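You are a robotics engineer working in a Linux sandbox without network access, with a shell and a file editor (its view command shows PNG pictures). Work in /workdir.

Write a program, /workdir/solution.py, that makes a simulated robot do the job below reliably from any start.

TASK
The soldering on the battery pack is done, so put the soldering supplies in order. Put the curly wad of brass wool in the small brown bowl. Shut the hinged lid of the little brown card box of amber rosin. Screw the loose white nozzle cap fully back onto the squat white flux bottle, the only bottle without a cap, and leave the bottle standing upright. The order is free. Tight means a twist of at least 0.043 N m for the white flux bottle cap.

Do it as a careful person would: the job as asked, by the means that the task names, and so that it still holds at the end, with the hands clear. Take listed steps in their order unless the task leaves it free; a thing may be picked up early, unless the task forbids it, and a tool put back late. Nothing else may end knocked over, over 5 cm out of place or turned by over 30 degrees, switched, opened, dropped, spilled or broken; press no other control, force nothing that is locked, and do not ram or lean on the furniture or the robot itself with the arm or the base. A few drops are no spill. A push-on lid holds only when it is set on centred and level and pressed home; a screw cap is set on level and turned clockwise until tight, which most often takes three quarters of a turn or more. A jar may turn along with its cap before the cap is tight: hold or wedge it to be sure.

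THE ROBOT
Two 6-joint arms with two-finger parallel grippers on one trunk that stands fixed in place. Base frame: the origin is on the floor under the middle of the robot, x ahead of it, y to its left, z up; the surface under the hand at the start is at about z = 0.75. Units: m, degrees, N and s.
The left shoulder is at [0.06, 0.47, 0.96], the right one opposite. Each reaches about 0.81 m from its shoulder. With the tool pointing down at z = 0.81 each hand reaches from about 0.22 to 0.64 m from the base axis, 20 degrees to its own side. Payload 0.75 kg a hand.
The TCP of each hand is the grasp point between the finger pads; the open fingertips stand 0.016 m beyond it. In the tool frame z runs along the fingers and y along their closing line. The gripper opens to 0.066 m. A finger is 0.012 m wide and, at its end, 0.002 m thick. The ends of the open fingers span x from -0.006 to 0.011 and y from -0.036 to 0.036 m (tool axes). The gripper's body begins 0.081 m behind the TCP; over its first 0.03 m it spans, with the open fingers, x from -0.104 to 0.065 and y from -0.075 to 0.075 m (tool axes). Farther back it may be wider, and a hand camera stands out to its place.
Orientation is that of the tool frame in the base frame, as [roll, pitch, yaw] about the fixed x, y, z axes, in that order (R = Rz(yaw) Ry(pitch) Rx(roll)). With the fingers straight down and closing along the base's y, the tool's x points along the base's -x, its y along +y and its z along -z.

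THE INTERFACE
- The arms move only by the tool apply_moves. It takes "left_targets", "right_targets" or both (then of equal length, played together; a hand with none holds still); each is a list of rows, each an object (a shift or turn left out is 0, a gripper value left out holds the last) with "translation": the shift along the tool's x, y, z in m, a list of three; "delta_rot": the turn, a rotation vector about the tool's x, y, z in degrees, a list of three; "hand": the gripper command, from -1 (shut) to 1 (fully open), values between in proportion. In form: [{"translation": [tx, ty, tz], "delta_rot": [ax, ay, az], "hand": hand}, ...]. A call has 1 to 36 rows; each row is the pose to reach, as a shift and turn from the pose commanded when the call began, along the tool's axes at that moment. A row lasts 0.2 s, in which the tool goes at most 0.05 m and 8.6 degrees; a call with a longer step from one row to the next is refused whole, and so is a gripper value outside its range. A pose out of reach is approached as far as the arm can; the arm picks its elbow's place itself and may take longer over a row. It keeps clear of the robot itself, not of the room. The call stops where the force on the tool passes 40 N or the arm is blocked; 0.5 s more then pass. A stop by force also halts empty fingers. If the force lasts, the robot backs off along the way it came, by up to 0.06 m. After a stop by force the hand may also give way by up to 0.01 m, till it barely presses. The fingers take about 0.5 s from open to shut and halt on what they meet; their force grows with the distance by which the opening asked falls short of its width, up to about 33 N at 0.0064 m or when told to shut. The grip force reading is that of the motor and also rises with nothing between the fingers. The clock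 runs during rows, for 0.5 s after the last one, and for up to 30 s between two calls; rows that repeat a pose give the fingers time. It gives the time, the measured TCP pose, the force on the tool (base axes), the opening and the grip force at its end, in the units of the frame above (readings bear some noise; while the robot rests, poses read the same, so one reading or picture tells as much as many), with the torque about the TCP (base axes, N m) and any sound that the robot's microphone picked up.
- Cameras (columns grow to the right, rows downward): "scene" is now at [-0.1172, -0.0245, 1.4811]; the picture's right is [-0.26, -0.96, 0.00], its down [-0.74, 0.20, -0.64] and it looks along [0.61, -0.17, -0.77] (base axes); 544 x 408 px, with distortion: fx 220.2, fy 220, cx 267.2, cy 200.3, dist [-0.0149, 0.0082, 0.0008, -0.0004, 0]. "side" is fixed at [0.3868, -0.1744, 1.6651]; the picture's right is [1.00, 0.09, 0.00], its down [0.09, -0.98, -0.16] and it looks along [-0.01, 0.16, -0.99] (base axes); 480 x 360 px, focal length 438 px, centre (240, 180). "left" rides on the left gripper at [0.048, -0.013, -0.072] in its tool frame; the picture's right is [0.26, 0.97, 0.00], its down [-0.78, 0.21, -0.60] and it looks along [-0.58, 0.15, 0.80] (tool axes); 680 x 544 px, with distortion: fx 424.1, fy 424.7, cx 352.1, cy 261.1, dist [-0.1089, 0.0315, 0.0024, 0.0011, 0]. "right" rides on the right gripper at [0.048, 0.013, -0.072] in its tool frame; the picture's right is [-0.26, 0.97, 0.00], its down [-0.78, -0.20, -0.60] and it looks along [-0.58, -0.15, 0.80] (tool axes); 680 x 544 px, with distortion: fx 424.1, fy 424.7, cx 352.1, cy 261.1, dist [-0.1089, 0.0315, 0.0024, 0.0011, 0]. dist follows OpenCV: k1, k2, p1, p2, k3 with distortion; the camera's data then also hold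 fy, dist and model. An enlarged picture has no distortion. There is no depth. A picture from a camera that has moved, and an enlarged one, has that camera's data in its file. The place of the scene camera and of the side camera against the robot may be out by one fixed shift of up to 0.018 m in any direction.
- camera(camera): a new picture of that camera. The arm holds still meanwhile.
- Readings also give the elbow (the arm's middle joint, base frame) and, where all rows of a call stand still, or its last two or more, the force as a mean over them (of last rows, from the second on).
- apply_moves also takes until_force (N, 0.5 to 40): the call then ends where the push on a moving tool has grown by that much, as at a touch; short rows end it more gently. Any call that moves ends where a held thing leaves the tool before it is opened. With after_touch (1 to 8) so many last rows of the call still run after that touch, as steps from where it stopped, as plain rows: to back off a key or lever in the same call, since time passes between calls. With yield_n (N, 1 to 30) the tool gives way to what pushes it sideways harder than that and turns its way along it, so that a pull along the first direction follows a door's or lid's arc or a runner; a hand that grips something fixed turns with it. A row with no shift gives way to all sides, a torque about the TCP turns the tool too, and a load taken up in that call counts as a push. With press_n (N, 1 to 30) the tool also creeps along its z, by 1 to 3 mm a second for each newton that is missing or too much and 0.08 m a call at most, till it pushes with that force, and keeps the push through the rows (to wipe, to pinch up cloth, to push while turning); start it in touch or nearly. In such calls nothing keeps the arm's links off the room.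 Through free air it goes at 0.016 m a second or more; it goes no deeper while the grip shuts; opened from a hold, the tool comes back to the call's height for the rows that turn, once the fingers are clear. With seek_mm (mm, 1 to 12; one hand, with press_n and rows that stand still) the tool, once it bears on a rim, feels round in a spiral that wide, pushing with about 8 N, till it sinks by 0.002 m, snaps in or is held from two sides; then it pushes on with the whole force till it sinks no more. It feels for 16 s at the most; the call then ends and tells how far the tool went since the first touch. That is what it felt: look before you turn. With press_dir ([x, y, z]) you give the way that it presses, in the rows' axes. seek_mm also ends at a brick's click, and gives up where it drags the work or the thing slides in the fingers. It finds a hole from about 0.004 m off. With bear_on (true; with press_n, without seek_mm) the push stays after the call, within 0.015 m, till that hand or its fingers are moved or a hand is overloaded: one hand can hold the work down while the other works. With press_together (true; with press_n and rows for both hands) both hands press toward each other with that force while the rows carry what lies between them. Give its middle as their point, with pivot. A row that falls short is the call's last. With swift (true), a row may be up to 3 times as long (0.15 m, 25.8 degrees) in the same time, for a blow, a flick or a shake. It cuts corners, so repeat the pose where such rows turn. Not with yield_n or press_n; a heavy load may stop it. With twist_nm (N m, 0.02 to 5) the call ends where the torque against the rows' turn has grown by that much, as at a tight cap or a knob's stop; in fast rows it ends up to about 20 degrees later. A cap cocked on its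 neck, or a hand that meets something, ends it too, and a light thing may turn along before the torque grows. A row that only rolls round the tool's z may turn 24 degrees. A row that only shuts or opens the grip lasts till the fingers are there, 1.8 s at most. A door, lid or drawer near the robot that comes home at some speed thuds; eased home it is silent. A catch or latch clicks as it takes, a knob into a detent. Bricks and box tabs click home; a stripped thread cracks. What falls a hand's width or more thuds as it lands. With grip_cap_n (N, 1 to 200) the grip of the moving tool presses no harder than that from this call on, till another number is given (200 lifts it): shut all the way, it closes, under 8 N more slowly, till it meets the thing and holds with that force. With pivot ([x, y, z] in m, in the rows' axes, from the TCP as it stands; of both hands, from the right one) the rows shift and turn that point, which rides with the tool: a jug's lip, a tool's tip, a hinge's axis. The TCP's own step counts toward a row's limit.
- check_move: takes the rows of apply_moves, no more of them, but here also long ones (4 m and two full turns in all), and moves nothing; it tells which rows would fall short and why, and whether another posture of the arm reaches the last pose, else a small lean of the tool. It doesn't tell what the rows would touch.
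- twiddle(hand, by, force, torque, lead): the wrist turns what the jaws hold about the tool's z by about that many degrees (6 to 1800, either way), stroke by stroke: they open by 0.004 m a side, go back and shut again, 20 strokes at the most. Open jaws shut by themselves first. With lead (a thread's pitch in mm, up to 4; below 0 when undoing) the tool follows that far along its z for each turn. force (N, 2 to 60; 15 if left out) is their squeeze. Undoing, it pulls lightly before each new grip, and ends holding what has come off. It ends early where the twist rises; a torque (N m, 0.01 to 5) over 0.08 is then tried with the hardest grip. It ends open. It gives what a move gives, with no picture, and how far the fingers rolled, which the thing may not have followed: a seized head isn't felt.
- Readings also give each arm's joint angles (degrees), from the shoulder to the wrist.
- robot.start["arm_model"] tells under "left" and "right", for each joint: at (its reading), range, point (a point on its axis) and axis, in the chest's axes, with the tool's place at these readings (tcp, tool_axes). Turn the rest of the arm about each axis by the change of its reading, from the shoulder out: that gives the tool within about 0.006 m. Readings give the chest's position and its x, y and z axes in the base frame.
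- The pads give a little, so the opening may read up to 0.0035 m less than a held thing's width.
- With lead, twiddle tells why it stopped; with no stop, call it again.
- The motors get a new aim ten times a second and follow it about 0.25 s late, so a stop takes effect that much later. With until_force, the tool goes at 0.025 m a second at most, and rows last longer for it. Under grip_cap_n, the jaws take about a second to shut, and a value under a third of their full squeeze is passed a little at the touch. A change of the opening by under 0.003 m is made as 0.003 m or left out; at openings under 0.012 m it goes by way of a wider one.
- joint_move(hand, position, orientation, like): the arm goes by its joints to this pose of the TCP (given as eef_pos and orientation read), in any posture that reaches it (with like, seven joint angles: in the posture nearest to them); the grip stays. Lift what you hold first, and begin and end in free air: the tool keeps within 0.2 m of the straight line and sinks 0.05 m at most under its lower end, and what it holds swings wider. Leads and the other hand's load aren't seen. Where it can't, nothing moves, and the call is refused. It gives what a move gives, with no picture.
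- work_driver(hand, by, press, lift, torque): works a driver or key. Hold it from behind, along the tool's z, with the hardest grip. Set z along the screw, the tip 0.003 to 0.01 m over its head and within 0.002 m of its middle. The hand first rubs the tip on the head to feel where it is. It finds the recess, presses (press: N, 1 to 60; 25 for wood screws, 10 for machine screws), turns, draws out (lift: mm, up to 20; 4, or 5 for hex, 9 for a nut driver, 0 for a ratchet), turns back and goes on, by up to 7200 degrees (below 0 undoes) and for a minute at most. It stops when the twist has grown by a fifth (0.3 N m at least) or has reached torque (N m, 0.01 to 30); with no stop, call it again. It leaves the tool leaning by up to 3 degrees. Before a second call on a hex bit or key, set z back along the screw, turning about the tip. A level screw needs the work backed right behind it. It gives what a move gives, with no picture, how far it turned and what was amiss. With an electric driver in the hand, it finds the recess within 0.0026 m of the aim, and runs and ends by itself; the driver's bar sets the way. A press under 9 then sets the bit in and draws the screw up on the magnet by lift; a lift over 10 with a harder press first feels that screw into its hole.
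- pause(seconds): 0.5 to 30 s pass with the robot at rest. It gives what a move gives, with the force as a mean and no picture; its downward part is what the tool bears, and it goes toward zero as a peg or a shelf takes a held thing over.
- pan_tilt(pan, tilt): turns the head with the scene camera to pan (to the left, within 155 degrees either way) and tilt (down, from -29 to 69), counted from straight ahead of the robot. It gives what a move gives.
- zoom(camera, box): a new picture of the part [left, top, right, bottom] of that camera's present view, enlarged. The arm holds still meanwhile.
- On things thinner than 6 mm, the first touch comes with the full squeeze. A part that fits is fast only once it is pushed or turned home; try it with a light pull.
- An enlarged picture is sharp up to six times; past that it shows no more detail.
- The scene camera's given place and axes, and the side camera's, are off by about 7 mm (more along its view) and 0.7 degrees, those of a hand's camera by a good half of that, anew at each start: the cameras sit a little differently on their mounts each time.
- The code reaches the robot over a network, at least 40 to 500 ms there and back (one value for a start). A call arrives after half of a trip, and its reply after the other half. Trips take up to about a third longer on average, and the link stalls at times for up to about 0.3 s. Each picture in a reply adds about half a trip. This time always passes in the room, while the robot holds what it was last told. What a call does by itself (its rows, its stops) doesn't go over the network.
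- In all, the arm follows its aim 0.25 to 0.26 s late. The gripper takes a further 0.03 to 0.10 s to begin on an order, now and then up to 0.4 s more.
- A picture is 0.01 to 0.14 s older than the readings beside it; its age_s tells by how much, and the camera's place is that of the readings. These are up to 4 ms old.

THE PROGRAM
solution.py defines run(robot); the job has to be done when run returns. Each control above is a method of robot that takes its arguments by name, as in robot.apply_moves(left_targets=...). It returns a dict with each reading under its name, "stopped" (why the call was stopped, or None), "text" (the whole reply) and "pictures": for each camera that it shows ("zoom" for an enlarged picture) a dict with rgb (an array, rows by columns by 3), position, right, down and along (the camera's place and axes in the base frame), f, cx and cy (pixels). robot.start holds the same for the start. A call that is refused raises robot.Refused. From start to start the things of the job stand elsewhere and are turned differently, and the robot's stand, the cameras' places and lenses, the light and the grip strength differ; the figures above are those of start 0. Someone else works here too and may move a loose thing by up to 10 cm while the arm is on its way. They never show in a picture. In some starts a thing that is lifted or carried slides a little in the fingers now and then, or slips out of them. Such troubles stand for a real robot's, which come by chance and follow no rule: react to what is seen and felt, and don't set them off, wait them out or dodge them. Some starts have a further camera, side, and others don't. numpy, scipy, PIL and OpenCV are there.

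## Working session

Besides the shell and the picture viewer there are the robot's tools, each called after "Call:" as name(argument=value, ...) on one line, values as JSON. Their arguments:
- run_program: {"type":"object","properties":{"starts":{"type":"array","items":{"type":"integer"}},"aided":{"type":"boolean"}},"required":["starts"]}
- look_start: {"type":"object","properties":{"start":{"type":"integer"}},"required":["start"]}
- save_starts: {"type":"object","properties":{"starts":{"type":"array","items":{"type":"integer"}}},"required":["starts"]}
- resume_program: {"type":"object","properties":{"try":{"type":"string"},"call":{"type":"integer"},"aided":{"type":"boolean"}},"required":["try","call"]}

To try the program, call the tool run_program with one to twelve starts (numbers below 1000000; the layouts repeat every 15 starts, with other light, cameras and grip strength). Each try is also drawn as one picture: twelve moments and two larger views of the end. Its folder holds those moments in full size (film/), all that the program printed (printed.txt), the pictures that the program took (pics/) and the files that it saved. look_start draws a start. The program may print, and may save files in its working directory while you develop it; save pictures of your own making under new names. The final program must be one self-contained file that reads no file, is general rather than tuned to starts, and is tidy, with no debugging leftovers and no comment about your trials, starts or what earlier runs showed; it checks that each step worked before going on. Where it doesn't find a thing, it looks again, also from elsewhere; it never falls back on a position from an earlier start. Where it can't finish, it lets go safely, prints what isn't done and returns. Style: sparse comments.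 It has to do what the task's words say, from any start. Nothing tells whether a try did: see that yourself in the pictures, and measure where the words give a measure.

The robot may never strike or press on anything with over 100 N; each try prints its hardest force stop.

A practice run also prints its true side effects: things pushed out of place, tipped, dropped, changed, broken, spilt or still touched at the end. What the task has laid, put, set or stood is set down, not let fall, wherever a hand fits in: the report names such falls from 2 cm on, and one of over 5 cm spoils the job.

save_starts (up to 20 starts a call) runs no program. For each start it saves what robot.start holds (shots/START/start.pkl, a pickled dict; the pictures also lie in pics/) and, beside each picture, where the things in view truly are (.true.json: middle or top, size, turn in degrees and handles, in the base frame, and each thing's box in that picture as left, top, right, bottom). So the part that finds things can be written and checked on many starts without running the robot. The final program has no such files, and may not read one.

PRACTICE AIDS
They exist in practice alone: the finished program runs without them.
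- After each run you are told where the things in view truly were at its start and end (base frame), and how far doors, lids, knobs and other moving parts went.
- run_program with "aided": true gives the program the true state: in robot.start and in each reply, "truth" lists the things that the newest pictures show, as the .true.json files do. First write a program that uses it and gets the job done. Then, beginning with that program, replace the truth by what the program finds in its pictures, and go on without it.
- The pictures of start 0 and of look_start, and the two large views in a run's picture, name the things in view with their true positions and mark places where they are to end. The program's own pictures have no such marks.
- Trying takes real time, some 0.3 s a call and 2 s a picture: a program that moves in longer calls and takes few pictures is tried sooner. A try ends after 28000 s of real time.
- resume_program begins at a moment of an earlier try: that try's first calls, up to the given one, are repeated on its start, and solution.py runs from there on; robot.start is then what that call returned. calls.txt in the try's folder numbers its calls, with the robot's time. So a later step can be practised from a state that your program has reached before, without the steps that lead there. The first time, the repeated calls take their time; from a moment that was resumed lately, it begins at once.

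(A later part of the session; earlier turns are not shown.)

Call:
run_program(starts=[272,273,274,275,276,277,278,279,280,281,282,283])

```text
start 272: the program ran to its end; ended at 265 s after 201 calls; force stops 0; side effects: none; picture: runs/052_start272/film.png
truly, at the start (base frame, m): brass wool wad middle [0.434, -0.117, 0.758], turned -90.0 degrees; brown scrap bowl middle [0.527, -0.325, 0.764], turned 69.0 degrees; rosin box lid middle [0.469, 0.02, 0.779], turned to 110.0 degrees (shut 0.0, open 140.0); white flux bottle middle [0.516, -0.092, 0.785], turned 15.0 degrees; red balance wire middle [0.281, 0.081, 0.798]; white balance wire middle [0.272, 0.065, 0.797]; yellow balance wire middle [0.278, 0.09, 0.795]; bare battery pack middle [0.297, 0.074, 0.773], turned -106.0 degrees; grey power lead middle [0.359, 0.141, 0.779]; solder wire middle [0.413, 0.142, 0.78]; work lamp head middle [0.512, 0.193, 0.919], turned to -0.0 degrees (shut -35.0, open 35.0); solder spool middle [0.425, 0.14, 0.763], turned -90.0 degrees; pink wire offcut middle [0.371, 0.15, 0.751]; rosin box middle [0.45, 0.02, 0.757], turned -90.0 degrees; steel tweezers middle [0.287, 0.201, 0.754], turned -69.0 degrees; tweezers leg middle [0.287, 0.187, 0.754], turned to -0.0 degrees (shut 0.0, open 5.0)
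truly, at the end (base frame, m): brass wool wad middle [0.536, -0.324, 0.77], turned -164.0 degrees; brown scrap bowl middle [0.53, -0.327, 0.764], turned 73.0 degrees; rosin box lid middle [0.447, 0.02, 0.765], turned to -0.0 degrees (shut 0.0, open 140.0); white flux bottle middle [0.433, -0.11, 0.785], turned -137.0 degrees; work lamp head middle [0.512, 0.193, 0.919], turned to -0.0 degrees (shut -35.0, open 35.0); iron switch middle [0.304, -0.165, 0.773], turned to -12.0 degrees (shut -12.0, open 12.0); test bulb middle [0.471, 0.454, 0.876], turned -88.0 degrees; combination pliers middle [0.352, -0.301, 0.758], turned -90.0 degrees; pliers handle middle [0.324, -0.323, 0.758], turned to 0.0 degrees (shut 0.0, open 32.0); direct socket middle [0.414, 0.382, 0.805], turned -88.0 degrees; grey spare knob middle [0.366, 0.39, 0.785], turned to -0.0 degrees (shut -135.0, open 135.0); yellow balance wire middle [0.278, 0.09, 0.795]; red balance wire middle [0.281, 0.081, 0.798]; steel tweezers middle [0.287, 0.201, 0.754], turned -69.0 degrees; tweezers leg middle [0.287, 0.187, 0.754], turned to -0.0 degrees (shut 0.0, open 5.0); grey power lead middle [0.359, 0.141, 0.779]
truly, parts that move: rosin box lid turns from 0 (shut) to 140 (open) degrees: 110 at the start, -0 to 110 on the way, -0 at the end; work lamp head turns from -35 (shut) to 35 (open) degrees: -0 at the start, -0 to -0 on the way, -0 at the end; tweezers leg turns from 0 (shut) to 5 (open) degrees: -0 at the start, -0 to -0 on the way, -0 at the end; iron switch turns from -12 (shut) to 12 (open) degrees: -12 at the start, -12 to -12 on the way, -12 at the end; pliers handle turns from 0 (shut) to 32 (open) degrees: 0 at the start, 0 to 0 on the way, 0 at the end; glue gun trigger turns from 0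 (shut) to 20 (open) degrees: -0 at the start, -0 to -0 on the way, -0 at the end; grey spare knob turns from -135 (shut) to 135 (open) degrees: -0 at the start, -0 to -0 on the way, -0 at the end

start 273: the program ran to its end; ended at 318 s after 201 calls; force stops 0; side effects: none; picture: runs/052_start273/film.png
truly, at the start (base frame, m): brass wool wad middle [0.469, -0.04, 0.758], turned -77.0 degrees; brown scrap bowl middle [0.565, -0.246, 0.764], turned -45.0 degrees; rosin box lid middle [0.469, 0.07, 0.779], turned to 110.0 degrees (shut 0.0, open 140.0); white flux bottle middle [0.557, -0.043, 0.785], turned 173.0 degrees; red balance wire middle [0.281, 0.131, 0.798]; white balance wire middle [0.272, 0.115, 0.797]; yellow balance wire middle [0.278, 0.14, 0.795]; work lamp head middle [0.512, 0.243, 0.919], turned to -0.0 degrees (shut -35.0, open 35.0); bare battery pack middle [0.297, 0.124, 0.773], turned -106.0 degrees; red power lead middle [0.225, 0.112, 0.79]; grey power lead middle [0.359, 0.191, 0.779]; solder wire middle [0.413, 0.192, 0.78]; rosin box middle [0.45, 0.07, 0.757], turned -90.0 degrees; iron switch middle [0.304, -0.115, 0.773], turned to -12.0 degrees (shut -12.0, open 12.0); solder spool middle [0.425, 0.19, 0.763], turned -90.0 degrees; pink wire offcut middle [0.371, 0.2, 0.751]
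truly, at the end (base frame, m): brass wool wad middle [0.566, -0.246, 0.771], turned -103.0 degrees; brown scrap bowl middle [0.565, -0.246, 0.764], turned -45.0 degrees; rosin box lid middle [0.448, 0.07, 0.765], turned to -0.0 degrees (shut 0.0, open 140.0); white flux bottle middle [0.44, -0.127, 0.785], turned 35.0 degrees; work lamp head middle [0.512, 0.243, 0.919], turned to -0.0 degrees (shut -35.0, open 35.0); red balance wire middle [0.281, 0.131, 0.798]; yellow balance wire middle [0.278, 0.14, 0.795]; white balance wire middle [0.272, 0.115, 0.797]; grey power lead middle [0.359, 0.191, 0.779]; pliers handle middle [0.324, -0.273, 0.758], turned to 0.0 degrees (shut 0.0, open 32.0); combination pliers middle [0.352, -0.251, 0.758], turned -90.0 degrees; tweezers leg middle [0.287, 0.237, 0.754], turned to -0.0 degrees (shut 0.0, open 5.0); steel tweezers middle [0.287, 0.251, 0.754], turned -69.0 degrees; red power lead middle [0.225, 0.112, 0.79]; white flux bottle cap middle [0.44, -0.127, 0.827], turned -123.0 degrees; solder wire middle [0.413, 0.192, 0.78]
truly, parts that move: rosin box lid turns from 0 (shut) to 140 (open) degrees: 110 at the start, -0 to 110 on the way, -0 at the end; work lamp head turns from -35 (shut) to 35 (open) degrees: -0 at the start, -0 to -0 on the way, -0 at the end; iron switch turns from -12 (shut) to 12 (open) degrees: -12 at the start, -12 to -12 on the way, -12 at the end; pliers handle turns from 0 (shut) to 32 (open) degrees: 0 at the start, 0 to 0 on the way, 0 at the end; tweezers leg turns from 0 (shut) to 5 (open) degrees: -0 at the start, -0 to -0 on the way, -0 at the end; glue gun trigger turns from 0 (shut) to 20 (open) degrees: -0 at the start, -0 to -0 on the way, -0 at the end

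start 274: the program ran to its end; ended at 396 s after 240 calls; force stops 0; side effects: none; picture: runs/052_start274/film.png
truly, at the start (base frame, m): brass wool wad middle [0.443, -0.08, 0.758], turned -76.0 degrees; brown scrap bowl middle [0.564, -0.208, 0.764], turned -129.0 degrees; rosin box lid middle [0.469, 0.07, 0.779], turned to 110.0 degrees (shut 0.0, open 140.0); white flux bottle middle [0.543, -0.048, 0.785], turned 158.0 degrees; red balance wire middle [0.281, 0.131, 0.798]; white balance wire middle [0.272, 0.115, 0.797]; yellow balance wire middle [0.278, 0.14, 0.795]; work lamp head middle [0.512, 0.243, 0.919], turned to -0.0 degrees (shut -35.0, open 35.0); bare battery pack middle [0.297, 0.124, 0.773], turned -106.0 degrees; red power lead middle [0.225, 0.112, 0.79]; grey power lead middle [0.359, 0.191, 0.779]; solder wire middle [0.413, 0.192, 0.78]; solder spool middle [0.425, 0.19, 0.763], turned -90.0 degrees; rosin box middle [0.45, 0.07, 0.757], turned -90.0 degrees; pink wire offcut middle [0.371, 0.2, 0.751]; iron switch middle [0.304, -0.115, 0.773], turned to -12.0 degrees (shut -12.0, open 12.0)
truly, at the end (base frame, m): brass wool wad middle [0.569, -0.204, 0.771], turned -93.0 degrees; brown scrap bowl middle [0.567, -0.205, 0.764], turned -130.0 degrees; rosin box lid middle [0.447, 0.069, 0.765], turned to -0.0 degrees (shut 0.0, open 140.0); white flux bottle middle [0.424, -0.141, 0.785], turned 149.0 degrees; work lamp head middle [0.512, 0.243, 0.919], turned to -0.0 degrees (shut -35.0, open 35.0); red balance wire middle [0.281, 0.131, 0.798]; yellow balance wire middle [0.278, 0.14, 0.795]; white flux bottle cap middle [0.424, -0.141, 0.827], turned -66.0 degrees; pliers handle middle [0.324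, -0.273, 0.758], turned to 0.0 degrees (shut 0.0, open 32.0); white balance wire middle [0.272, 0.115, 0.797]; combination pliers middle [0.352, -0.251, 0.758], turned -90.0 degrees; grey power lead middle [0.359, 0.191, 0.779]; tweezers leg middle [0.287, 0.237, 0.754], turned to -0.0 degrees (shut 0.0, open 5.0); steel tweezers middle [0.287, 0.251, 0.754], turned -69.0 degrees; red power lead middle [0.225, 0.112, 0.79]; iron switch middle [0.304, -0.115, 0.773], turned to -12.0 degrees (shut -12.0, open 12.0)
truly, parts that move: rosin box lid turns from 0 (shut) to 140 (open) degrees: 110 at the start, -0 to 110 on the way, -0 at the end; work lamp head turns from -35 (shut) to 35 (open) degrees: -0 at the start, -0 to -0 on the way, -0 at the end; iron switch turns from -12 (shut) to 12 (open) degrees: -12 at the start, -12 to -12 on the way, -12 at the end; pliers handle turns from 0 (shut) to 32 (open) degrees: 0 at the start, 0 to 0 on the way, 0 at the end; tweezers leg turns from 0 (shut) to 5 (open) degrees: -0 at the start, -0 to -0 on the way, -0 at the end; glue gun trigger turns from 0 (shut) to 20 (open) degrees: -0 at the start, -0 to -0 on the way, -0 at the end

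start 275: the program ran to its end; ended at 313 s after 216 calls; force stops 0; side effects: none; picture: runs/052_start275/film.png
truly, at the start (base frame, m): brass wool wad middle [0.445, -0.048, 0.758], turned -156.0 degrees; brown scrap bowl middle [0.568, -0.283, 0.764], turned -91.0 degrees; rosin box lid middle [0.469, 0.07, 0.779], turned to 110.0 degrees (shut 0.0, open 140.0); white flux bottle middle [0.527, -0.054, 0.785], turned 88.0 degrees; iron switch middle [0.304, -0.115, 0.773], turned to -12.0 degrees (shut -12.0, open 12.0); red balance wire middle [0.281, 0.131, 0.798]; work lamp head middle [0.512, 0.244, 0.919], turned to -0.0 degrees (shut -35.0, open 35.0); white balance wire middle [0.272, 0.115, 0.797]; yellow balance wire middle [0.278, 0.14, 0.795]; soldering iron middle [0.328, -0.067, 0.76], turned -118.0 degrees; bare battery pack middle [0.297, 0.124, 0.773], turned -106.0 degrees; grey power lead middle [0.359, 0.191, 0.779]; combination pliers middle [0.352, -0.251, 0.758], turned -90.0 degrees; solder wire middle [0.413, 0.192, 0.78]; pliers handle middle [0.325, -0.273, 0.758], turned to 0.0 degrees (shut 0.0, open 32.0); solder spool middle [0.425, 0.19, 0.763], turned -90.0 degrees
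truly, at the end (base frame, m): brass wool wad middle [0.574, -0.281, 0.775], turned 178.0 degrees; brown scrap bowl middle [0.569, -0.282, 0.764], turned -91.0 degrees; rosin box lid middle [0.448, 0.069, 0.765], turned to -0.0 degrees (shut 0.0, open 140.0); white flux bottle middle [0.43, -0.128, 0.785], turned 137.0 degrees; work lamp head middle [0.512, 0.244, 0.919], turned to -0.0 degrees (shut -35.0, open 35.0); yellow balance wire middle [0.278, 0.14, 0.795]; red balance wire middle [0.281, 0.131, 0.798]; white balance wire middle [0.272, 0.115, 0.797]; grey power lead middle [0.359, 0.191, 0.779]; pliers handle middle [0.325, -0.273, 0.758], turned to 0.0 degrees (shut 0.0, open 32.0); tweezers leg middle [0.287, 0.237, 0.754], turned to -0.0 degrees (shut 0.0, open 5.0); steel tweezers middle [0.287, 0.251, 0.754], turned -69.0 degrees; combination pliers middle [0.352, -0.251, 0.758], turned -90.0 degrees; white flux bottle cap middle [0.43, -0.128, 0.827], turned 34.0 degrees; solder wire middle [0.413, 0.192, 0.78]; direct socket middle [0.414, 0.432, 0.805], turned -88.0 degrees
truly, parts that move: rosin box lid turns from 0 (shut) to 140 (open) degrees: 110 at the start, -0 to 110 on the way, -0 at the end; iron switch turns from -12 (shut) to 12 (open) degrees: -12 at the start, -12 to -12 on the way, -12 at the end; work lamp head turns from -35 (shut) to 35 (open) degrees: -0 at the start, -0 to -0 on the way, -0 at the end; pliers handle turns from 0 (shut) to 32 (open) degrees: 0 at the start, 0 to 0 on the way, 0 at the end; tweezers leg turns from 0 (shut) to 5 (open) degrees: -0 at the start, -0 to -0 on the way, -0 at the end; glue gun trigger turns from 0 (shut) to 20 (open) degrees: -0 at the start, -0 to -0 on the way, -0 at the end

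start 276: the program ran to its end; ended at 308 s after 215 calls; force stops 0; side effects: none; picture: runs/052_start276/film.png
truly, at the start (base frame, m): brass wool wad middle [0.518, -0.029, 0.758], turned -110.0 degrees; brown scrap bowl middle [0.563, -0.26, 0.764], turned 160.0 degrees; rosin box lid middle [0.519, 0.07, 0.779], turned to 110.0 degrees (shut 0.0, open 140.0); white flux bottle middle [0.603, -0.054, 0.785], turned 94.0 degrees; red balance wire middle [0.331, 0.131, 0.798]; white balance wire middle [0.322, 0.115, 0.797]; yellow balance wire middle [0.328, 0.14, 0.795]; iron switch middle [0.354, -0.115, 0.773], turned to -12.0 degrees (shut -12.0, open 12.0); red power lead middle [0.275, 0.112, 0.79]; combination pliers middle [0.402, -0.251, 0.758], turned -90.0 degrees; pliers handle middle [0.374, -0.273, 0.758], turned to 0.0 degrees (shut 0.0, open 32.0); bare battery pack middle [0.347, 0.124, 0.773], turned -106.0 degrees; soldering iron middle [0.378, -0.067, 0.76], turned -118.0 degrees; grey power lead middle [0.409, 0.191, 0.779]; work lamp head middle [0.562, 0.243, 0.919], turned to -0.0 degrees (shut -35.0, open 35.0); solder wire middle [0.463, 0.192, 0.78]
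truly, at the end (base frame, m): brass wool wad middle [0.567, -0.259, 0.773], turned -124.0 degrees; brown scrap bowl middle [0.564, -0.26, 0.764], turned 159.0 degrees; rosin box lid middle [0.497, 0.07, 0.765], turned to -0.0 degrees (shut 0.0, open 140.0); white flux bottle middle [0.477, -0.178, 0.785], turned -82.0 degrees; yellow balance wire middle [0.328, 0.14, 0.795]; red balance wire middle [0.331, 0.131, 0.798]; white balance wire middle [0.322, 0.115, 0.797]; work lamp head middle [0.562, 0.243, 0.919], turned to -0.0 degrees (shut -35.0, open 35.0); red power lead middle [0.275, 0.112, 0.79]; pliers handle middle [0.374, -0.273, 0.758], turned to 0.0 degrees (shut 0.0, open 32.0); white flux bottle cap middle [0.477, -0.178, 0.827], turned -159.0 degrees; tweezers leg middle [0.337, 0.237, 0.754], turned to -0.0 degrees (shut 0.0, open 5.0); combination pliers middle [0.402, -0.251, 0.758], turned -90.0 degrees; steel tweezers middle [0.337, 0.251, 0.754], turned -69.0 degrees; grey power lead middle [0.409, 0.191, 0.779]; iron switch middle [0.354, -0.115, 0.773], turned to -12.0 degrees (shut -12.0, open 12.0)
truly, parts that move: rosin box lid turns from 0 (shut) to 140 (open) degrees: 110 at the start, -0 to 110 on the way, -0 at the end; iron switch turns from -12 (shut) to 12 (open) degrees: -12 at the start, -12 to -12 on the way, -12 at the end; pliers handle turns from 0 (shut) to 32 (open) degrees: 0 at the start, 0 to 0 on the way, 0 at the end; work lamp head turns from -35 (shut) to 35 (open) degrees: -0 at the start, -0 to -0 on the way, -0 at the end; tweezers leg turns from 0 (shut) to 5 (open) degrees: -0 at the start, -0 to -0 on the way, -0 at the end; glue gun trigger turns from 0 (shut) to 20 (open) degrees: -0 at the start, -0 to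 -0 on the way, -0 at the end

start 277: the program ran to its end; ended at 254 s after 182 calls; force stops 0; side effects: none; picture: runs/052_start277/film.png
truly, at the start (base frame, m): brass wool wad middle [0.444, -0.084, 0.758], turned -108.0 degrees; brown scrap bowl middle [0.504, -0.295, 0.764], turned 176.0 degrees; rosin box lid middle [0.469, 0.07, 0.779], turned to 110.0 degrees (shut 0.0, open 140.0); white flux bottle middle [0.542, -0.06, 0.785], turned -68.0 degrees; red balance wire middle [0.281, 0.131, 0.798]; white balance wire middle [0.272, 0.115, 0.797]; yellow balance wire middle [0.278, 0.14, 0.795]; work lamp head middle [0.512, 0.243, 0.919], turned to -0.0 degrees (shut -35.0, open 35.0); grey power lead middle [0.359, 0.191, 0.779]; bare battery pack middle [0.297, 0.124, 0.773], turned -106.0 degrees; solder wire middle [0.413, 0.192, 0.78]; solder spool middle [0.425, 0.19, 0.763], turned -90.0 degrees; pink wire offcut middle [0.371, 0.2, 0.751]; steel tweezers middle [0.287, 0.251, 0.754], turned -69.0 degrees; tweezers leg middle [0.287, 0.237, 0.754], turned to -0.0 degrees (shut 0.0, open 5.0); rosin box middle [0.45, 0.07, 0.757], turned -90.0 degrees
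truly, at the end (base frame, m): brass wool wad middle [0.509, -0.294, 0.772], turned -131.0 degrees; brown scrap bowl middle [0.506, -0.295, 0.764], turned 177.0 degrees; rosin box lid middle [0.447, 0.069, 0.765], turned to -0.0 degrees (shut 0.0, open 140.0); white flux bottle middle [0.499, -0.208, 0.785], turned -136.0 degrees; work lamp head middle [0.512, 0.243, 0.919], turned to -0.0 degrees (shut -35.0, open 35.0); yellow balance wire middle [0.278, 0.14, 0.795]; red balance wire middle [0.281, 0.131, 0.798]; pliers handle middle [0.324, -0.273, 0.758], turned to 0.0 degrees (shut 0.0, open 32.0); white balance wire middle [0.272, 0.115, 0.797]; combination pliers middle [0.352, -0.251, 0.758], turned -90.0 degrees; grey power lead middle [0.359, 0.191, 0.779]; tweezers leg middle [0.287, 0.237, 0.754], turned to -0.0 degrees (shut 0.0, open 5.0); steel tweezers middle [0.287, 0.251, 0.754], turned -69.0 degrees; white flux bottle cap middle [0.499, -0.208, 0.827], turned -97.0 degrees; iron switch middle [0.304, -0.115, 0.773], turned to -12.0 degrees (shut -12.0, open 12.0); solder wire middle [0.413, 0.192, 0.78]
truly, parts that move: rosin box lid turns from 0 (shut) to 140 (open) degrees: 110 at the start, -0 to 110 on the way, -0 at the end; work lamp head turns from -35 (shut) to 35 (open) degrees: -0 at the start, -0 to -0 on the way, -0 at the end; tweezers leg turns from 0 (shut) to 5 (open) degrees: -0 at the start, -0 to -0 on the way, -0 at the end; iron switch turns from -12 (shut) to 12 (open) degrees: -12 at the start, -12 to -12 on the way, -12 at the end; pliers handle turns from 0 (shut) to 32 (open) degrees: 0 at the start, 0 to 0 on the way, 0 at the end; glue gun trigger turns from 0 (shut) to 20 (open) degrees: -0 at the start, -0 to -0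 on the way, -0 at the end

start 278: the program ran to its end; ended at 264 s after 195 calls; force stops 0; side effects: none; picture: runs/052_start278/film.png
truly, at the start (base frame, m): brass wool wad middle [0.477, -0.113, 0.758], turned 171.0 degrees; brown scrap bowl middle [0.537, -0.269, 0.764], turned -55.0 degrees; rosin box lid middle [0.469, 0.07, 0.779], turned to 110.0 degrees (shut 0.0, open 140.0); white flux bottle middle [0.524, -0.025, 0.785], turned 163.0 degrees; work lamp head middle [0.512, 0.243, 0.919], turned to -0.0 degrees (shut -35.0, open 35.0); solder wire middle [0.413, 0.192, 0.78]; grey power lead middle [0.359, 0.191, 0.779]; solder spool middle [0.425, 0.19, 0.763], turned -90.0 degrees; bare battery pack middle [0.297, 0.124, 0.773], turned -106.0 degrees; pink wire offcut middle [0.371, 0.2, 0.751]; rosin box middle [0.45, 0.07, 0.757], turned -90.0 degrees; combination pliers middle [0.352, -0.251, 0.758], turned -90.0 degrees; pliers handle middle [0.324, -0.273, 0.758], turned to 0.0 degrees (shut 0.0, open 32.0); red power lead middle [0.225, 0.112, 0.79]; battery case lid middle [0.402, 0.272, 0.765], turned 88.0 degrees; iron switch middle [0.304, -0.115, 0.773], turned to -12.0 degrees (shut -12.0, open 12.0)
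truly, at the end (base frame, m): brass wool wad middle [0.545, -0.268, 0.771], turned 138.0 degrees; brown scrap bowl middle [0.538, -0.267, 0.764], turned -56.0 degrees; rosin box lid middle [0.447, 0.069, 0.765], turned to -0.0 degrees (shut 0.0, open 140.0); white flux bottle middle [0.429, -0.114, 0.785], turned 54.0 degrees; work lamp head middle [0.512, 0.243, 0.919], turned to -0.0 degrees (shut -35.0, open 35.0); pliers handle middle [0.324, -0.273, 0.758], turned to 0.0 degrees (shut 0.0, open 32.0); grey power lead middle [0.359, 0.191, 0.779]; combination pliers middle [0.352, -0.251, 0.758], turned -90.0 degrees; tweezers leg middle [0.287, 0.237, 0.754], turned to -0.0 degrees (shut 0.0, open 5.0); steel tweezers middle [0.287, 0.251, 0.754], turned -69.0 degrees; red power lead middle [0.225, 0.112, 0.79]; white flux bottle cap middle [0.429, -0.114, 0.827], turned -121.0 degrees; solder wire middle [0.413, 0.192, 0.78]; iron switch middle [0.304, -0.115, 0.773], turned to -12.0 degrees (shut -12.0, open 12.0); bare battery pack middle [0.297, 0.124, 0.773], turned -106.0 degrees; direct socket middle [0.414, 0.432, 0.805], turned -88.0 degrees
truly, parts that move: rosin box lid turns from 0 (shut) to 140 (open) degrees: 110 at the start, -0 to 110 on the way, -0 at the end; work lamp head turns from -35 (shut) to 35 (open) degrees: -0 at the start, -0 to -0 on the way, -0 at the end; pliers handle turns from 0 (shut) to 32 (open) degrees: 0 at the start, 0 to 0 on the way, 0 at the end; iron switch turns from -12 (shut) to 12 (open) degrees: -12 at the start, -12 to -12 on the way, -12 at the end; tweezers leg turns from 0 (shut) to 5 (open) degrees: -0 at the start, -0 to -0 on the way, -0 at the end; glue gun trigger turns from 0 (shut) to 20 (open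) degrees: -0 at the start, -0 to -0 on the way, -0 at the end

start 279: the program ran to its end; ended at 310 s after 189 calls; force stops 0; side effects: none; picture: runs/052_start279/film.png
truly, at the start (base frame, m): brass wool wad middle [0.493, -0.053, 0.758], turned -61.0 degrees; brown scrap bowl middle [0.613, -0.234, 0.764], turned -13.0 degrees; rosin box lid middle [0.519, 0.07, 0.779], turned to 110.0 degrees (shut 0.0, open 140.0); white flux bottle middle [0.576, -0.028, 0.785], turned -95.0 degrees; red balance wire middle [0.331, 0.131, 0.798]; white balance wire middle [0.322, 0.115, 0.797]; yellow balance wire middle [0.328, 0.14, 0.795]; red power lead middle [0.275, 0.112, 0.79]; bare battery pack middle [0.347, 0.124, 0.773], turned -106.0 degrees; grey power lead middle [0.409, 0.191, 0.779]; work lamp head middle [0.562, 0.243, 0.919], turned to -0.0 degrees (shut -35.0, open 35.0); solder wire middle [0.463, 0.192, 0.78]; tweezers leg middle [0.337, 0.237, 0.754], turned to -0.0 degrees (shut 0.0, open 5.0); steel tweezers middle [0.337, 0.251, 0.754], turned -69.0 degrees; iron switch middle [0.354, -0.115, 0.773], turned to -12.0 degrees (shut -12.0, open 12.0); pink wire offcut middle [0.421, 0.2, 0.751]
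truly, at the end (base frame, m): brass wool wad middle [0.614, -0.224, 0.771], turned -106.0 degrees; brown scrap bowl middle [0.615, -0.232, 0.764], turned -14.0 degrees; rosin box lid middle [0.497, 0.069, 0.765], turned to -0.0 degrees (shut 0.0, open 140.0); white flux bottle middle [0.452, -0.14, 0.785], turned 129.0 degrees; yellow balance wire middle [0.328, 0.14, 0.795]; red balance wire middle [0.331, 0.131, 0.798]; white balance wire middle [0.322, 0.115, 0.797]; work lamp head middle [0.562, 0.243, 0.919], turned to -0.0 degrees (shut -35.0, open 35.0); red power lead middle [0.275, 0.112, 0.79]; tweezers leg middle [0.337, 0.237, 0.754], turned to -0.0 degrees (shut 0.0, open 5.0); white flux bottle cap middle [0.452, -0.14, 0.827], turned -58.0 degrees; pliers handle middle [0.374, -0.273, 0.758], turned to 0.0 degrees (shut 0.0, open 32.0); steel tweezers middle [0.337, 0.251, 0.754], turned -69.0 degrees; combination pliers middle [0.402, -0.251, 0.758], turned -90.0 degrees; grey power lead middle [0.409, 0.191, 0.779]; bare battery pack middle [0.347, 0.124, 0.773], turned -106.0 degrees
truly, parts that move: rosin box lid turns from 0 (shut) to 140 (open) degrees: 110 at the start, -0 to 110 on the way, -0 at the end; work lamp head turns from -35 (shut) to 35 (open) degrees: -0 at the start, -0 to -0 on the way, -0 at the end; tweezers leg turns from 0 (shut) to 5 (open) degrees: -0 at the start, -0 to -0 on the way, -0 at the end; iron switch turns from -12 (shut) to 12 (open) degrees: -12 at the start, -12 to -12 on the way, -12 at the end; pliers handle turns from 0 (shut) to 32 (open) degrees: 0 at the start, 0 to 0 on the way, 0 at the end; grey spare knob turns from -135 (shut) to 135 (open) degrees: -0 at the start, -0 to -0 on the way, -0 at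 the end; glue gun trigger turns from 0 (shut) to 20 (open) degrees: -0 at the start, -0 to -0 on the way, -0 at the end

start 280: the program ran to its end; ended at 336 s after 211 calls; force stops 0; side effects: none; picture: runs/052_start280/film.png
truly, at the start (base frame, m): brass wool wad middle [0.476, 0.005, 0.758], turned 93.0 degrees; brown scrap bowl middle [0.51, -0.202, 0.764], turned -75.0 degrees; rosin box lid middle [0.469, 0.12, 0.779], turned to 110.0 degrees (shut 0.0, open 140.0); white flux bottle middle [0.567, 0.015, 0.785], turned -143.0 degrees; work lamp head middle [0.512, 0.294, 0.919], turned to -0.0 degrees (shut -35.0, open 35.0); iron switch middle [0.304, -0.065, 0.773], turned to -12.0 degrees (shut -12.0, open 12.0); soldering iron middle [0.328, -0.017, 0.76], turned -118.0 degrees; combination pliers middle [0.352, -0.201, 0.758], turned -90.0 degrees; pliers handle middle [0.325, -0.223, 0.758], turned to 0.0 degrees (shut 0.0, open 32.0); grey power lead middle [0.359, 0.241, 0.779]; white balance wire middle [0.272, 0.165, 0.797]; solder wire middle [0.413, 0.242, 0.78]; bare battery pack middle [0.297, 0.174, 0.773], turned -106.0 degrees; solder spool middle [0.425, 0.24, 0.763], turned -90.0 degrees; red power lead middle [0.225, 0.162, 0.79]; pink wire offcut middle [0.371, 0.25, 0.751]
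truly, at the end (base frame, m): brass wool wad middle [0.509, -0.205, 0.771], turned 57.0 degrees; brown scrap bowl middle [0.51, -0.202, 0.764], turned -74.0 degrees; rosin box lid middle [0.448, 0.12, 0.765], turned to -0.0 degrees (shut 0.0, open 140.0); white flux bottle middle [0.429, -0.11, 0.785], turned 120.0 degrees; work lamp head middle [0.512, 0.294, 0.919], turned to -0.0 degrees (shut -35.0, open 35.0); white balance wire middle [0.272, 0.165, 0.797]; red power lead middle [0.225, 0.162, 0.79]; grey power lead middle [0.359, 0.241, 0.779]; bare battery pack middle [0.297, 0.174, 0.773], turned -106.0 degrees; tweezers leg middle [0.287, 0.287, 0.754], turned to -0.0 degrees (shut 0.0, open 5.0); steel tweezers middle [0.287, 0.301, 0.754], turned -69.0 degrees; solder wire middle [0.413, 0.242, 0.78]; pliers handle middle [0.325, -0.223, 0.758], turned to 0.0 degrees (shut 0.0, open 32.0); combination pliers middle [0.352, -0.201, 0.758], turned -90.0 degrees; white flux bottle cap middle [0.429, -0.11, 0.827], turned -82.0 degrees; pink wire offcut middle [0.371, 0.25, 0.751]
truly, parts that move: rosin box lid turns from 0 (shut) to 140 (open) degrees: 110 at the start, -0 to 110 on the way, -0 at the end; work lamp head turns from -35 (shut) to 35 (open) degrees: -0 at the start, -0 to -0 on the way, -0 at the end; iron switch turns from -12 (shut) to 12 (open) degrees: -12 at the start, -12 to -12 on the way, -12 at the end; pliers handle turns from 0 (shut) to 32 (open) degrees: 0 at the start, 0 to 0 on the way, 0 at the end; tweezers leg turns from 0 (shut) to 5 (open) degrees: -0 at the start, -0 to -0 on the way, -0 at the end; glue gun trigger turns from 0 (shut) to 20 (open) degrees: -0 at the start, -0 to -0 on the way, -0 at the end

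start 281: the program ran to its end; ended at 278 s after 191 calls; force stops 0; side effects: none; picture: runs/052_start281/film.png
truly, at the start (base frame, m): brass wool wad middle [0.502, -0.107, 0.758], turned -178.0 degrees; brown scrap bowl middle [0.549, -0.317, 0.764], turned -85.0 degrees; rosin box lid middle [0.519, 0.07, 0.779], turned to 110.0 degrees (shut 0.0, open 140.0); white flux bottle middle [0.574, -0.044, 0.785], turned -87.0 degrees; white balance wire middle [0.322, 0.115, 0.797]; red balance wire middle [0.331, 0.131, 0.798]; yellow balance wire middle [0.328, 0.14, 0.795]; red power lead middle [0.275, 0.112, 0.79]; bare battery pack middle [0.347, 0.124, 0.773], turned -106.0 degrees; grey power lead middle [0.409, 0.191, 0.779]; solder wire middle [0.463, 0.192, 0.78]; work lamp head middle [0.562, 0.243, 0.919], turned to -0.0 degrees (shut -35.0, open 35.0); pink wire offcut middle [0.421, 0.2, 0.751]; rosin box middle [0.5, 0.07, 0.757], turned -90.0 degrees; solder spool middle [0.475, 0.19, 0.763], turned -90.0 degrees; iron switch middle [0.354, -0.115, 0.773], turned to -12.0 degrees (shut -12.0, open 12.0)
truly, at the end (base frame, m): brass wool wad middle [0.553, -0.319, 0.773], turned 172.0 degrees; brown scrap bowl middle [0.549, -0.318, 0.764], turned -86.0 degrees; rosin box lid middle [0.496, 0.069, 0.765], turned to -0.0 degrees (shut 0.0, open 140.0); white flux bottle middle [0.455, -0.144, 0.785], turned 172.0 degrees; yellow balance wire middle [0.328, 0.14, 0.795]; red balance wire middle [0.331, 0.131, 0.798]; work lamp head middle [0.562, 0.243, 0.919], turned to -0.0 degrees (shut -35.0, open 35.0); white balance wire middle [0.322, 0.115, 0.797]; white flux bottle cap middle [0.455, -0.144, 0.827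], turned -145.0 degrees; red power lead middle [0.275, 0.112, 0.79]; pliers handle middle [0.374, -0.273, 0.758], turned to 0.0 degrees (shut 0.0, open 32.0); combination pliers middle [0.402, -0.251, 0.758], turned -90.0 degrees; tweezers leg middle [0.337, 0.237, 0.754], turned to -0.0 degrees (shut 0.0, open 5.0); steel tweezers middle [0.337, 0.251, 0.754], turned -69.0 degrees; grey power lead middle [0.409, 0.191, 0.779]; iron switch middle [0.354, -0.115, 0.773], turned to -12.0 degrees (shut -12.0, open 12.0)
truly, parts that move: rosin box lid turns from 0 (shut) to 140 (open) degrees: 110 at the start, -0 to 110 on the way, -0 at the end; work lamp head turns from -35 (shut) to 35 (open) degrees: -0 at the start, -0 to -0 on the way, -0 at the end; iron switch turns from -12 (shut) to 12 (open) degrees: -12 at the start, -12 to -12 on the way, -12 at the end; tweezers leg turns from 0 (shut) to 5 (open) degrees: -0 at the start, -0 to -0 on the way, -0 at the end; pliers handle turns from 0 (shut) to 32 (open) degrees: 0 at the start, 0 to 0 on the way, 0 at the end; glue gun trigger turns from 0 (shut) to 20 (open) degrees: -0 at the start, -0 to -0 on the way, -0 at the end

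start 282: the program ran to its end; ended at 284 s after 186 calls; force stops 0; side effects: none; picture: runs/052_start282/film.png
truly, at the start (base frame, m): brass wool wad middle [0.434, -0.117, 0.758], turned -90.0 degrees; brown scrap bowl middle [0.546, -0.28, 0.764], turned 163.0 degrees; rosin box lid middle [0.469, 0.02, 0.779], turned to 110.0 degrees (shut 0.0, open 140.0); white flux bottle middle [0.512, -0.072, 0.785], turned -4.0 degrees; iron switch middle [0.304, -0.165, 0.773], turned to -12.0 degrees (shut -12.0, open 12.0); soldering iron middle [0.328, -0.117, 0.76], turned -118.0 degrees; combination pliers middle [0.352, -0.301, 0.758], turned -90.0 degrees; pliers handle middle [0.324, -0.323, 0.758], turned to 0.0 degrees (shut 0.0, open 32.0); red balance wire middle [0.281, 0.081, 0.798]; white balance wire middle [0.272, 0.065, 0.797]; yellow balance wire middle [0.278, 0.09, 0.795]; white flux bottle cap middle [0.54, -0.165, 0.768], turned -90.0 degrees; red power lead middle [0.225, 0.062, 0.79]; work lamp head middle [0.512, 0.193, 0.919], turned to -0.0 degrees (shut -35.0, open 35.0); bare battery pack middle [0.297, 0.074, 0.773], turned -106.0 degrees; grey power lead middle [0.359, 0.141, 0.779]
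truly, at the end (base frame, m): brass wool wad middle [0.548, -0.279, 0.771], turned -108.0 degrees; brown scrap bowl middle [0.547, -0.28, 0.764], turned 163.0 degrees; rosin box lid middle [0.446, 0.018, 0.765], turned to -0.0 degrees (shut 0.0, open 140.0); white flux bottle middle [0.446, -0.132, 0.785], turned -113.0 degrees; work lamp head middle [0.512, 0.193, 0.919], turned to -0.0 degrees (shut -35.0, open 35.0); iron switch middle [0.304, -0.165, 0.773], turned to -12.0 degrees (shut -12.0, open 12.0); combination pliers middle [0.352, -0.301, 0.758], turned -90.0 degrees; test bulb middle [0.471, 0.454, 0.876], turned -88.0 degrees; pliers handle middle [0.324, -0.323, 0.758], turned to 0.0 degrees (shut 0.0, open 32.0); direct socket middle [0.414, 0.382, 0.805], turned -88.0 degrees; grey spare knob middle [0.366, 0.39, 0.785], turned to -0.0 degrees (shut -135.0, open 135.0); white flux bottle cap middle [0.446, -0.132, 0.827], turned -114.0 degrees; yellow balance wire middle [0.278, 0.09, 0.795]; red balance wire middle [0.281, 0.081, 0.798]; steel tweezers middle [0.287, 0.201, 0.754], turned -69.0 degrees; tweezers leg middle [0.287, 0.187, 0.754], turned to -0.0 degrees (shut 0.0, open 5.0)
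truly, parts that move: rosin box lid turns from 0 (shut) to 140 (open) degrees: 110 at the start, -0 to 110 on the way, -0 at the end; iron switch turns from -12 (shut) to 12 (open) degrees: -12 at the start, -12 to -12 on the way, -12 at the end; pliers handle turns from 0 (shut) to 32 (open) degrees: 0 at the start, 0 to 0 on the way, 0 at the end; work lamp head turns from -35 (shut) to 35 (open) degrees: -0 at the start, -0 to -0 on the way, -0 at the end; grey spare knob turns from -135 (shut) to 135 (open) degrees: -0 at the start, -0 to -0 on the way, -0 at the end; tweezers leg turns from 0 (shut) to 5 (open) degrees: -0 at the start, -0 to -0 on the way, -0 at the end; glue gun trigger turns from 0 (shut) to 20 (open) degrees: -0 at the start, -0 to -0 on the way, -0 at the end

start 283: the program ran to its end; ended at 318 s after 218 calls; force stops 0; side effects: none; picture: runs/052_start283/film.png
truly, at the start (base frame, m): brass wool wad middle [0.479, -0.089, 0.758], turned 162.0 degrees; brown scrap bowl middle [0.569, -0.199, 0.764], turned -89.0 degrees; rosin box lid middle [0.469, 0.07, 0.779], turned to 110.0 degrees (shut 0.0, open 140.0); white flux bottle middle [0.567, -0.058, 0.785], turned 58.0 degrees; work lamp head middle [0.512, 0.244, 0.919], turned to -0.0 degrees (shut -35.0, open 35.0); red balance wire middle [0.281, 0.131, 0.798]; white balance wire middle [0.272, 0.115, 0.797]; yellow balance wire middle [0.278, 0.14, 0.795]; grey power lead middle [0.359, 0.191, 0.779]; red power lead middle [0.225, 0.112, 0.79]; bare battery pack middle [0.297, 0.124, 0.773], turned -106.0 degrees; solder wire middle [0.413, 0.192, 0.78]; solder spool middle [0.425, 0.19, 0.763], turned -90.0 degrees; pink wire offcut middle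 [0.371, 0.2, 0.751]; rosin box middle [0.45, 0.07, 0.757], turned -90.0 degrees; tweezers leg middle [0.287, 0.237, 0.754], turned to -0.0 degrees (shut 0.0, open 5.0)
truly, at the end (base frame, m): brass wool wad middle [0.573, -0.198, 0.77], turned 108.0 degrees; brown scrap bowl middle [0.573, -0.197, 0.764], turned -91.0 degrees; rosin box lid middle [0.446, 0.068, 0.765], turned to -0.0 degrees (shut 0.0, open 140.0); white flux bottle middle [0.444, -0.123, 0.785], turned -43.0 degrees; work lamp head middle [0.512, 0.244, 0.919], turned to -0.0 degrees (shut -35.0, open 35.0); red balance wire middle [0.281, 0.131, 0.798]; yellow balance wire middle [0.278, 0.14, 0.795]; white balance wire middle [0.272, 0.115, 0.797]; grey power lead middle [0.359, 0.191, 0.779]; pliers handle middle [0.325, -0.273, 0.758], turned to 0.0 degrees (shut 0.0, open 32.0); combination pliers middle [0.352, -0.251, 0.758], turned -90.0 degrees; tweezers leg middle [0.287, 0.237, 0.754], turned to -0.0 degrees (shut 0.0, open 5.0); steel tweezers middle [0.287, 0.251, 0.754], turned -69.0 degrees; red power lead middle [0.225, 0.112, 0.79]; white flux bottle cap middle [0.444, -0.123, 0.827], turned 166.0 degrees; solder wire middle [0.413, 0.192, 0.78]
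truly, parts that move: rosin box lid turns from 0 (shut) to 140 (open) degrees: 110 at the start, -0 to 110 on the way, -0 at the end; work lamp head turns from -35 (shut) to 35 (open) degrees: -0 at the start, -0 to -0 on the way, -0 at the end; tweezers leg turns from 0 (shut) to 5 (open) degrees: -0 at the start, -0 to -0 on the way, -0 at the end; iron switch turns from -12 (shut) to 12 (open) degrees: -12 at the start, -12 to -12 on the way, -12 at the end; pliers handle turns from 0 (shut) to 32 (open) degrees: 0 at the start, 0 to 0 on the way, 0 at the end; glue gun trigger turns from 0 (shut) to 20 (open) degrees: -0 at the start, -0 to -0 on the way, -0 at the end
```

```bash
cd /workdir; wc -c runs/052_*/printed.txt; for d in runs/052_*; do echo $d $(grep -c "grip_cap_n\": 14\|grip_cap_n=14\|grip_cap_n.: 14" $d/calls.txt); done; head -12 runs/052_start274/calls.txt | cut -c1-200; ls runs/052_start274 runs/052_start274/film
```

```text
0 runs/052_start272/printed.txt
0 runs/052_start273/printed.txt
0 runs/052_start274/printed.txt
0 runs/052_start275/printed.txt
0 runs/052_start276/printed.txt
0 runs/052_start277/printed.txt
0 runs/052_start278/printed.txt
0 runs/052_start279/printed.txt
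0 runs/052_start280/printed.txt
0 runs/052_start281/printed.txt
0 runs/052_start282/printed.txt
0 runs/052_start283/printed.txt
0 total
runs/052_start272 0
runs/052_start273 0
runs/052_start274 0
runs/052_start275 0
runs/052_start276 0
runs/052_start277 0
runs/052_start278 0
runs/052_start279 0
runs/052_start280 0
runs/052_start281 0
runs/052_start282 0
runs/052_start283 0
1 1.0 s apply_moves
2 2.1 s joint_move
3 5.2 s apply_moves
4 7.6 s joint_move
5 8.9 s apply_moves
6 10.1 s apply_moves
7 10.4 s camera
8 11.8 s apply_moves
9 13.1 s apply_moves
10 13.4 s camera
11 14.8 s apply_moves
12 19.9 s apply_moves
runs/052_start274:
calls.txt
film
film.png
pics
printed.txt
solution.py

runs/052_start274/film:
00_0s.png
01_29s.png
02_45s.png
03_68s.png
04_93s.png
05_122s.png
06_145s.png
07_182s.png
08_229s.png
09_284s.png
10_333s.png
11_396s.png
```

View /workdir/runs/052_start272/film.png

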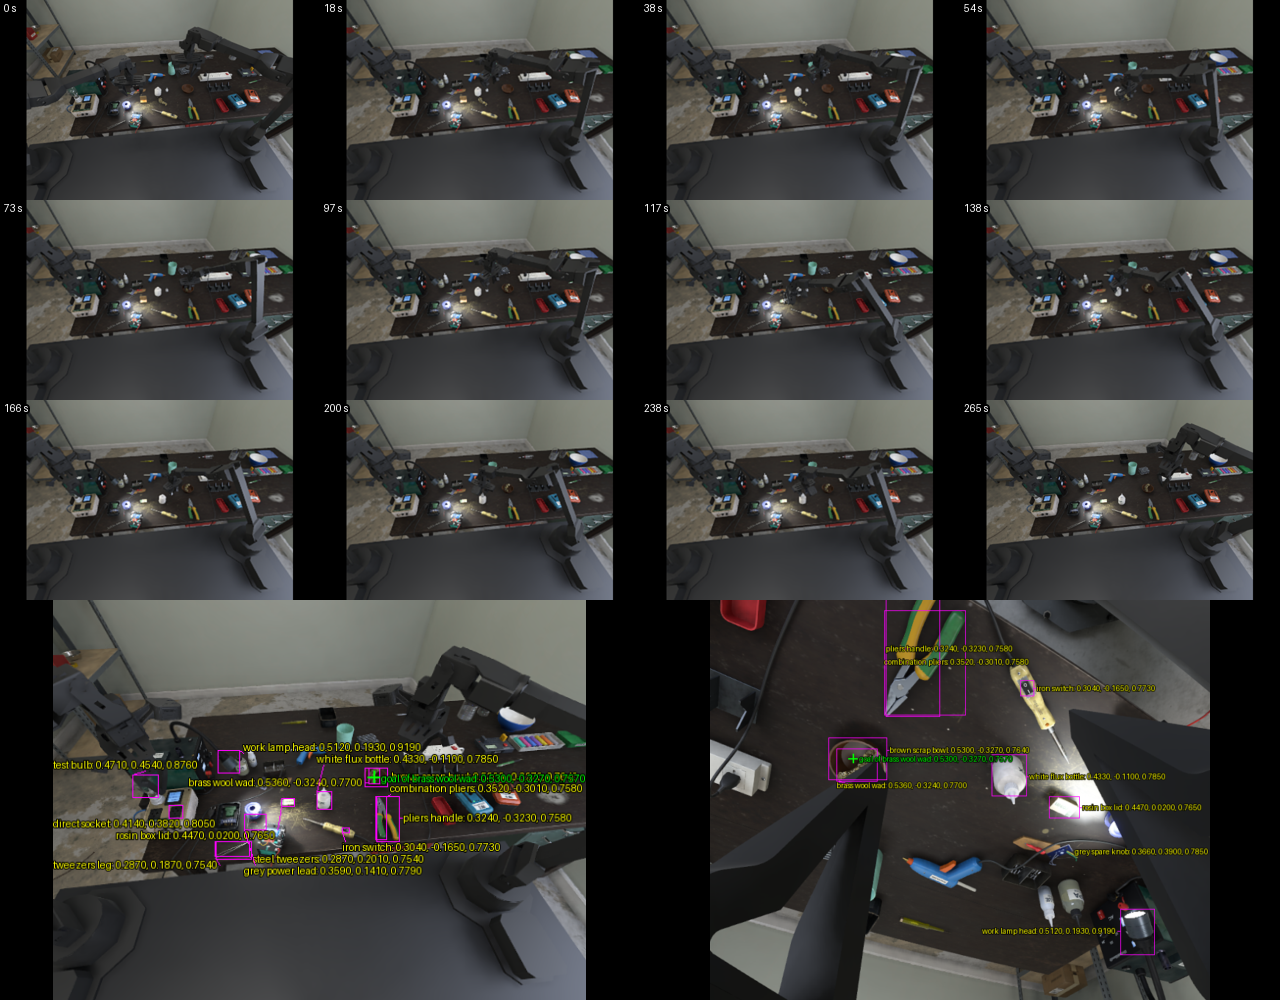

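```bash
cd /workdir; python3 - <<'E'
import cv2,glob,numpy as np
ims=[]
for d in sorted(glob.glob('runs/052_*')):
    fs=sorted(glob.glob(d+'/pics/*right*.png'));print(d,len(fs))
    im=cv2.imread(fs[-1])[100:480,150:530].copy();cv2.putText(im,d[-3:],(5,25),0,.8,(0,255,0),2);ims.append(cv2.resize(im,(300,300)))
cv2.imwrite('view/b.png',np.vstack([np.hstack(ims[i:i+4]) for i in range(0,12,4)]))
E
cat dev/sh2.py; python3 dev/sh2.py 052_start274 9 0.26 2 70
```

```text
runs/052_start272 42
runs/052_start273 41
runs/052_start274 47
runs/052_start275 44
runs/052_start276 46
runs/052_start277 40
runs/052_start278 40
runs/052_start279 41
runs/052_start280 44
runs/052_start281 40
runs/052_start282 40
runs/052_start283 45
import sys,glob,cv2,numpy as np,os
run,cols,sc=sys.argv[1],int(sys.argv[2]),float(sys.argv[3]);lo,hi=(int(a) for a in (sys.argv[4:6] or (1,9999)))
fs=[f for f in sorted(glob.glob(f'runs/{run}/pics/*right.png')) if lo<=int(os.path.basename(f)[:3])<=hi]
ims=[]
for f in fs:
    im=cv2.resize(cv2.imread(f),None,fx=sc,fy=sc,interpolation=cv2.INTER_AREA);im=(255*(im/255.)**.75).astype(np.uint8)
    cv2.putText(im,os.path.basename(f)[:3],(3,14),0,.5,(0,255,255),1);ims.append(im)
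while len(ims)%cols:ims.append(ims[0]*0)
cv2.imwrite('view/a.png',np.vstack([np.hstack(ims[i:i+cols]) for i in range(0,len(ims),cols)]))
```

View /workdir/view/b.png

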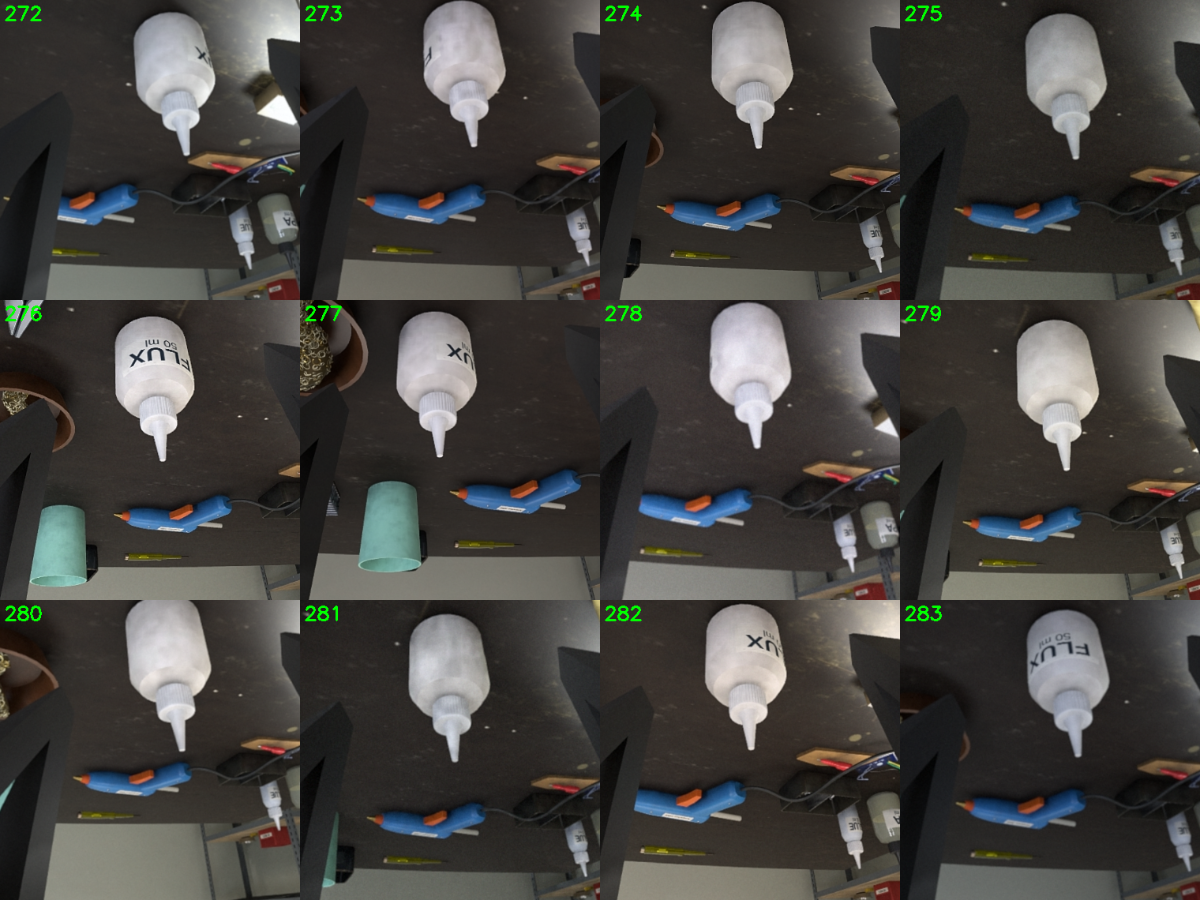

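View /workdir/view/a.png

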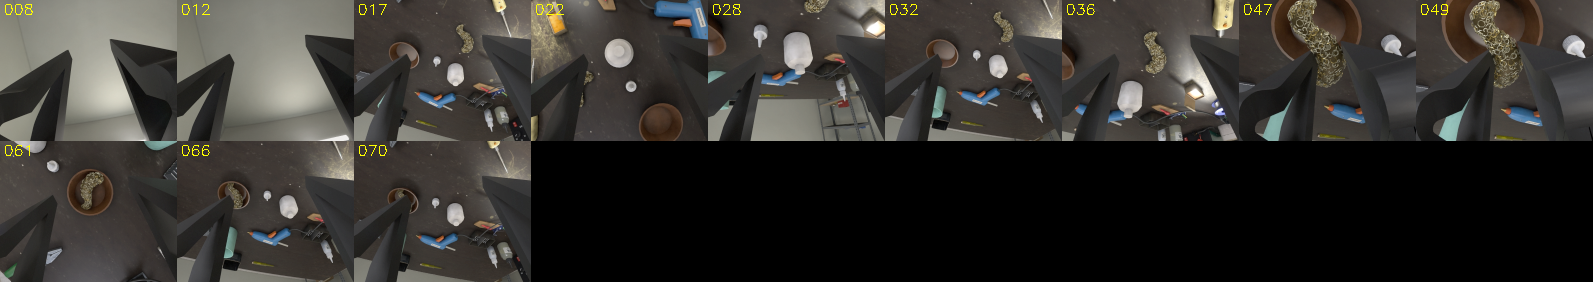

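```bash
cd /workdir; python3 dev/sh2.py 052_start274 8 0.29 62 400
```

```text
(no output)
```

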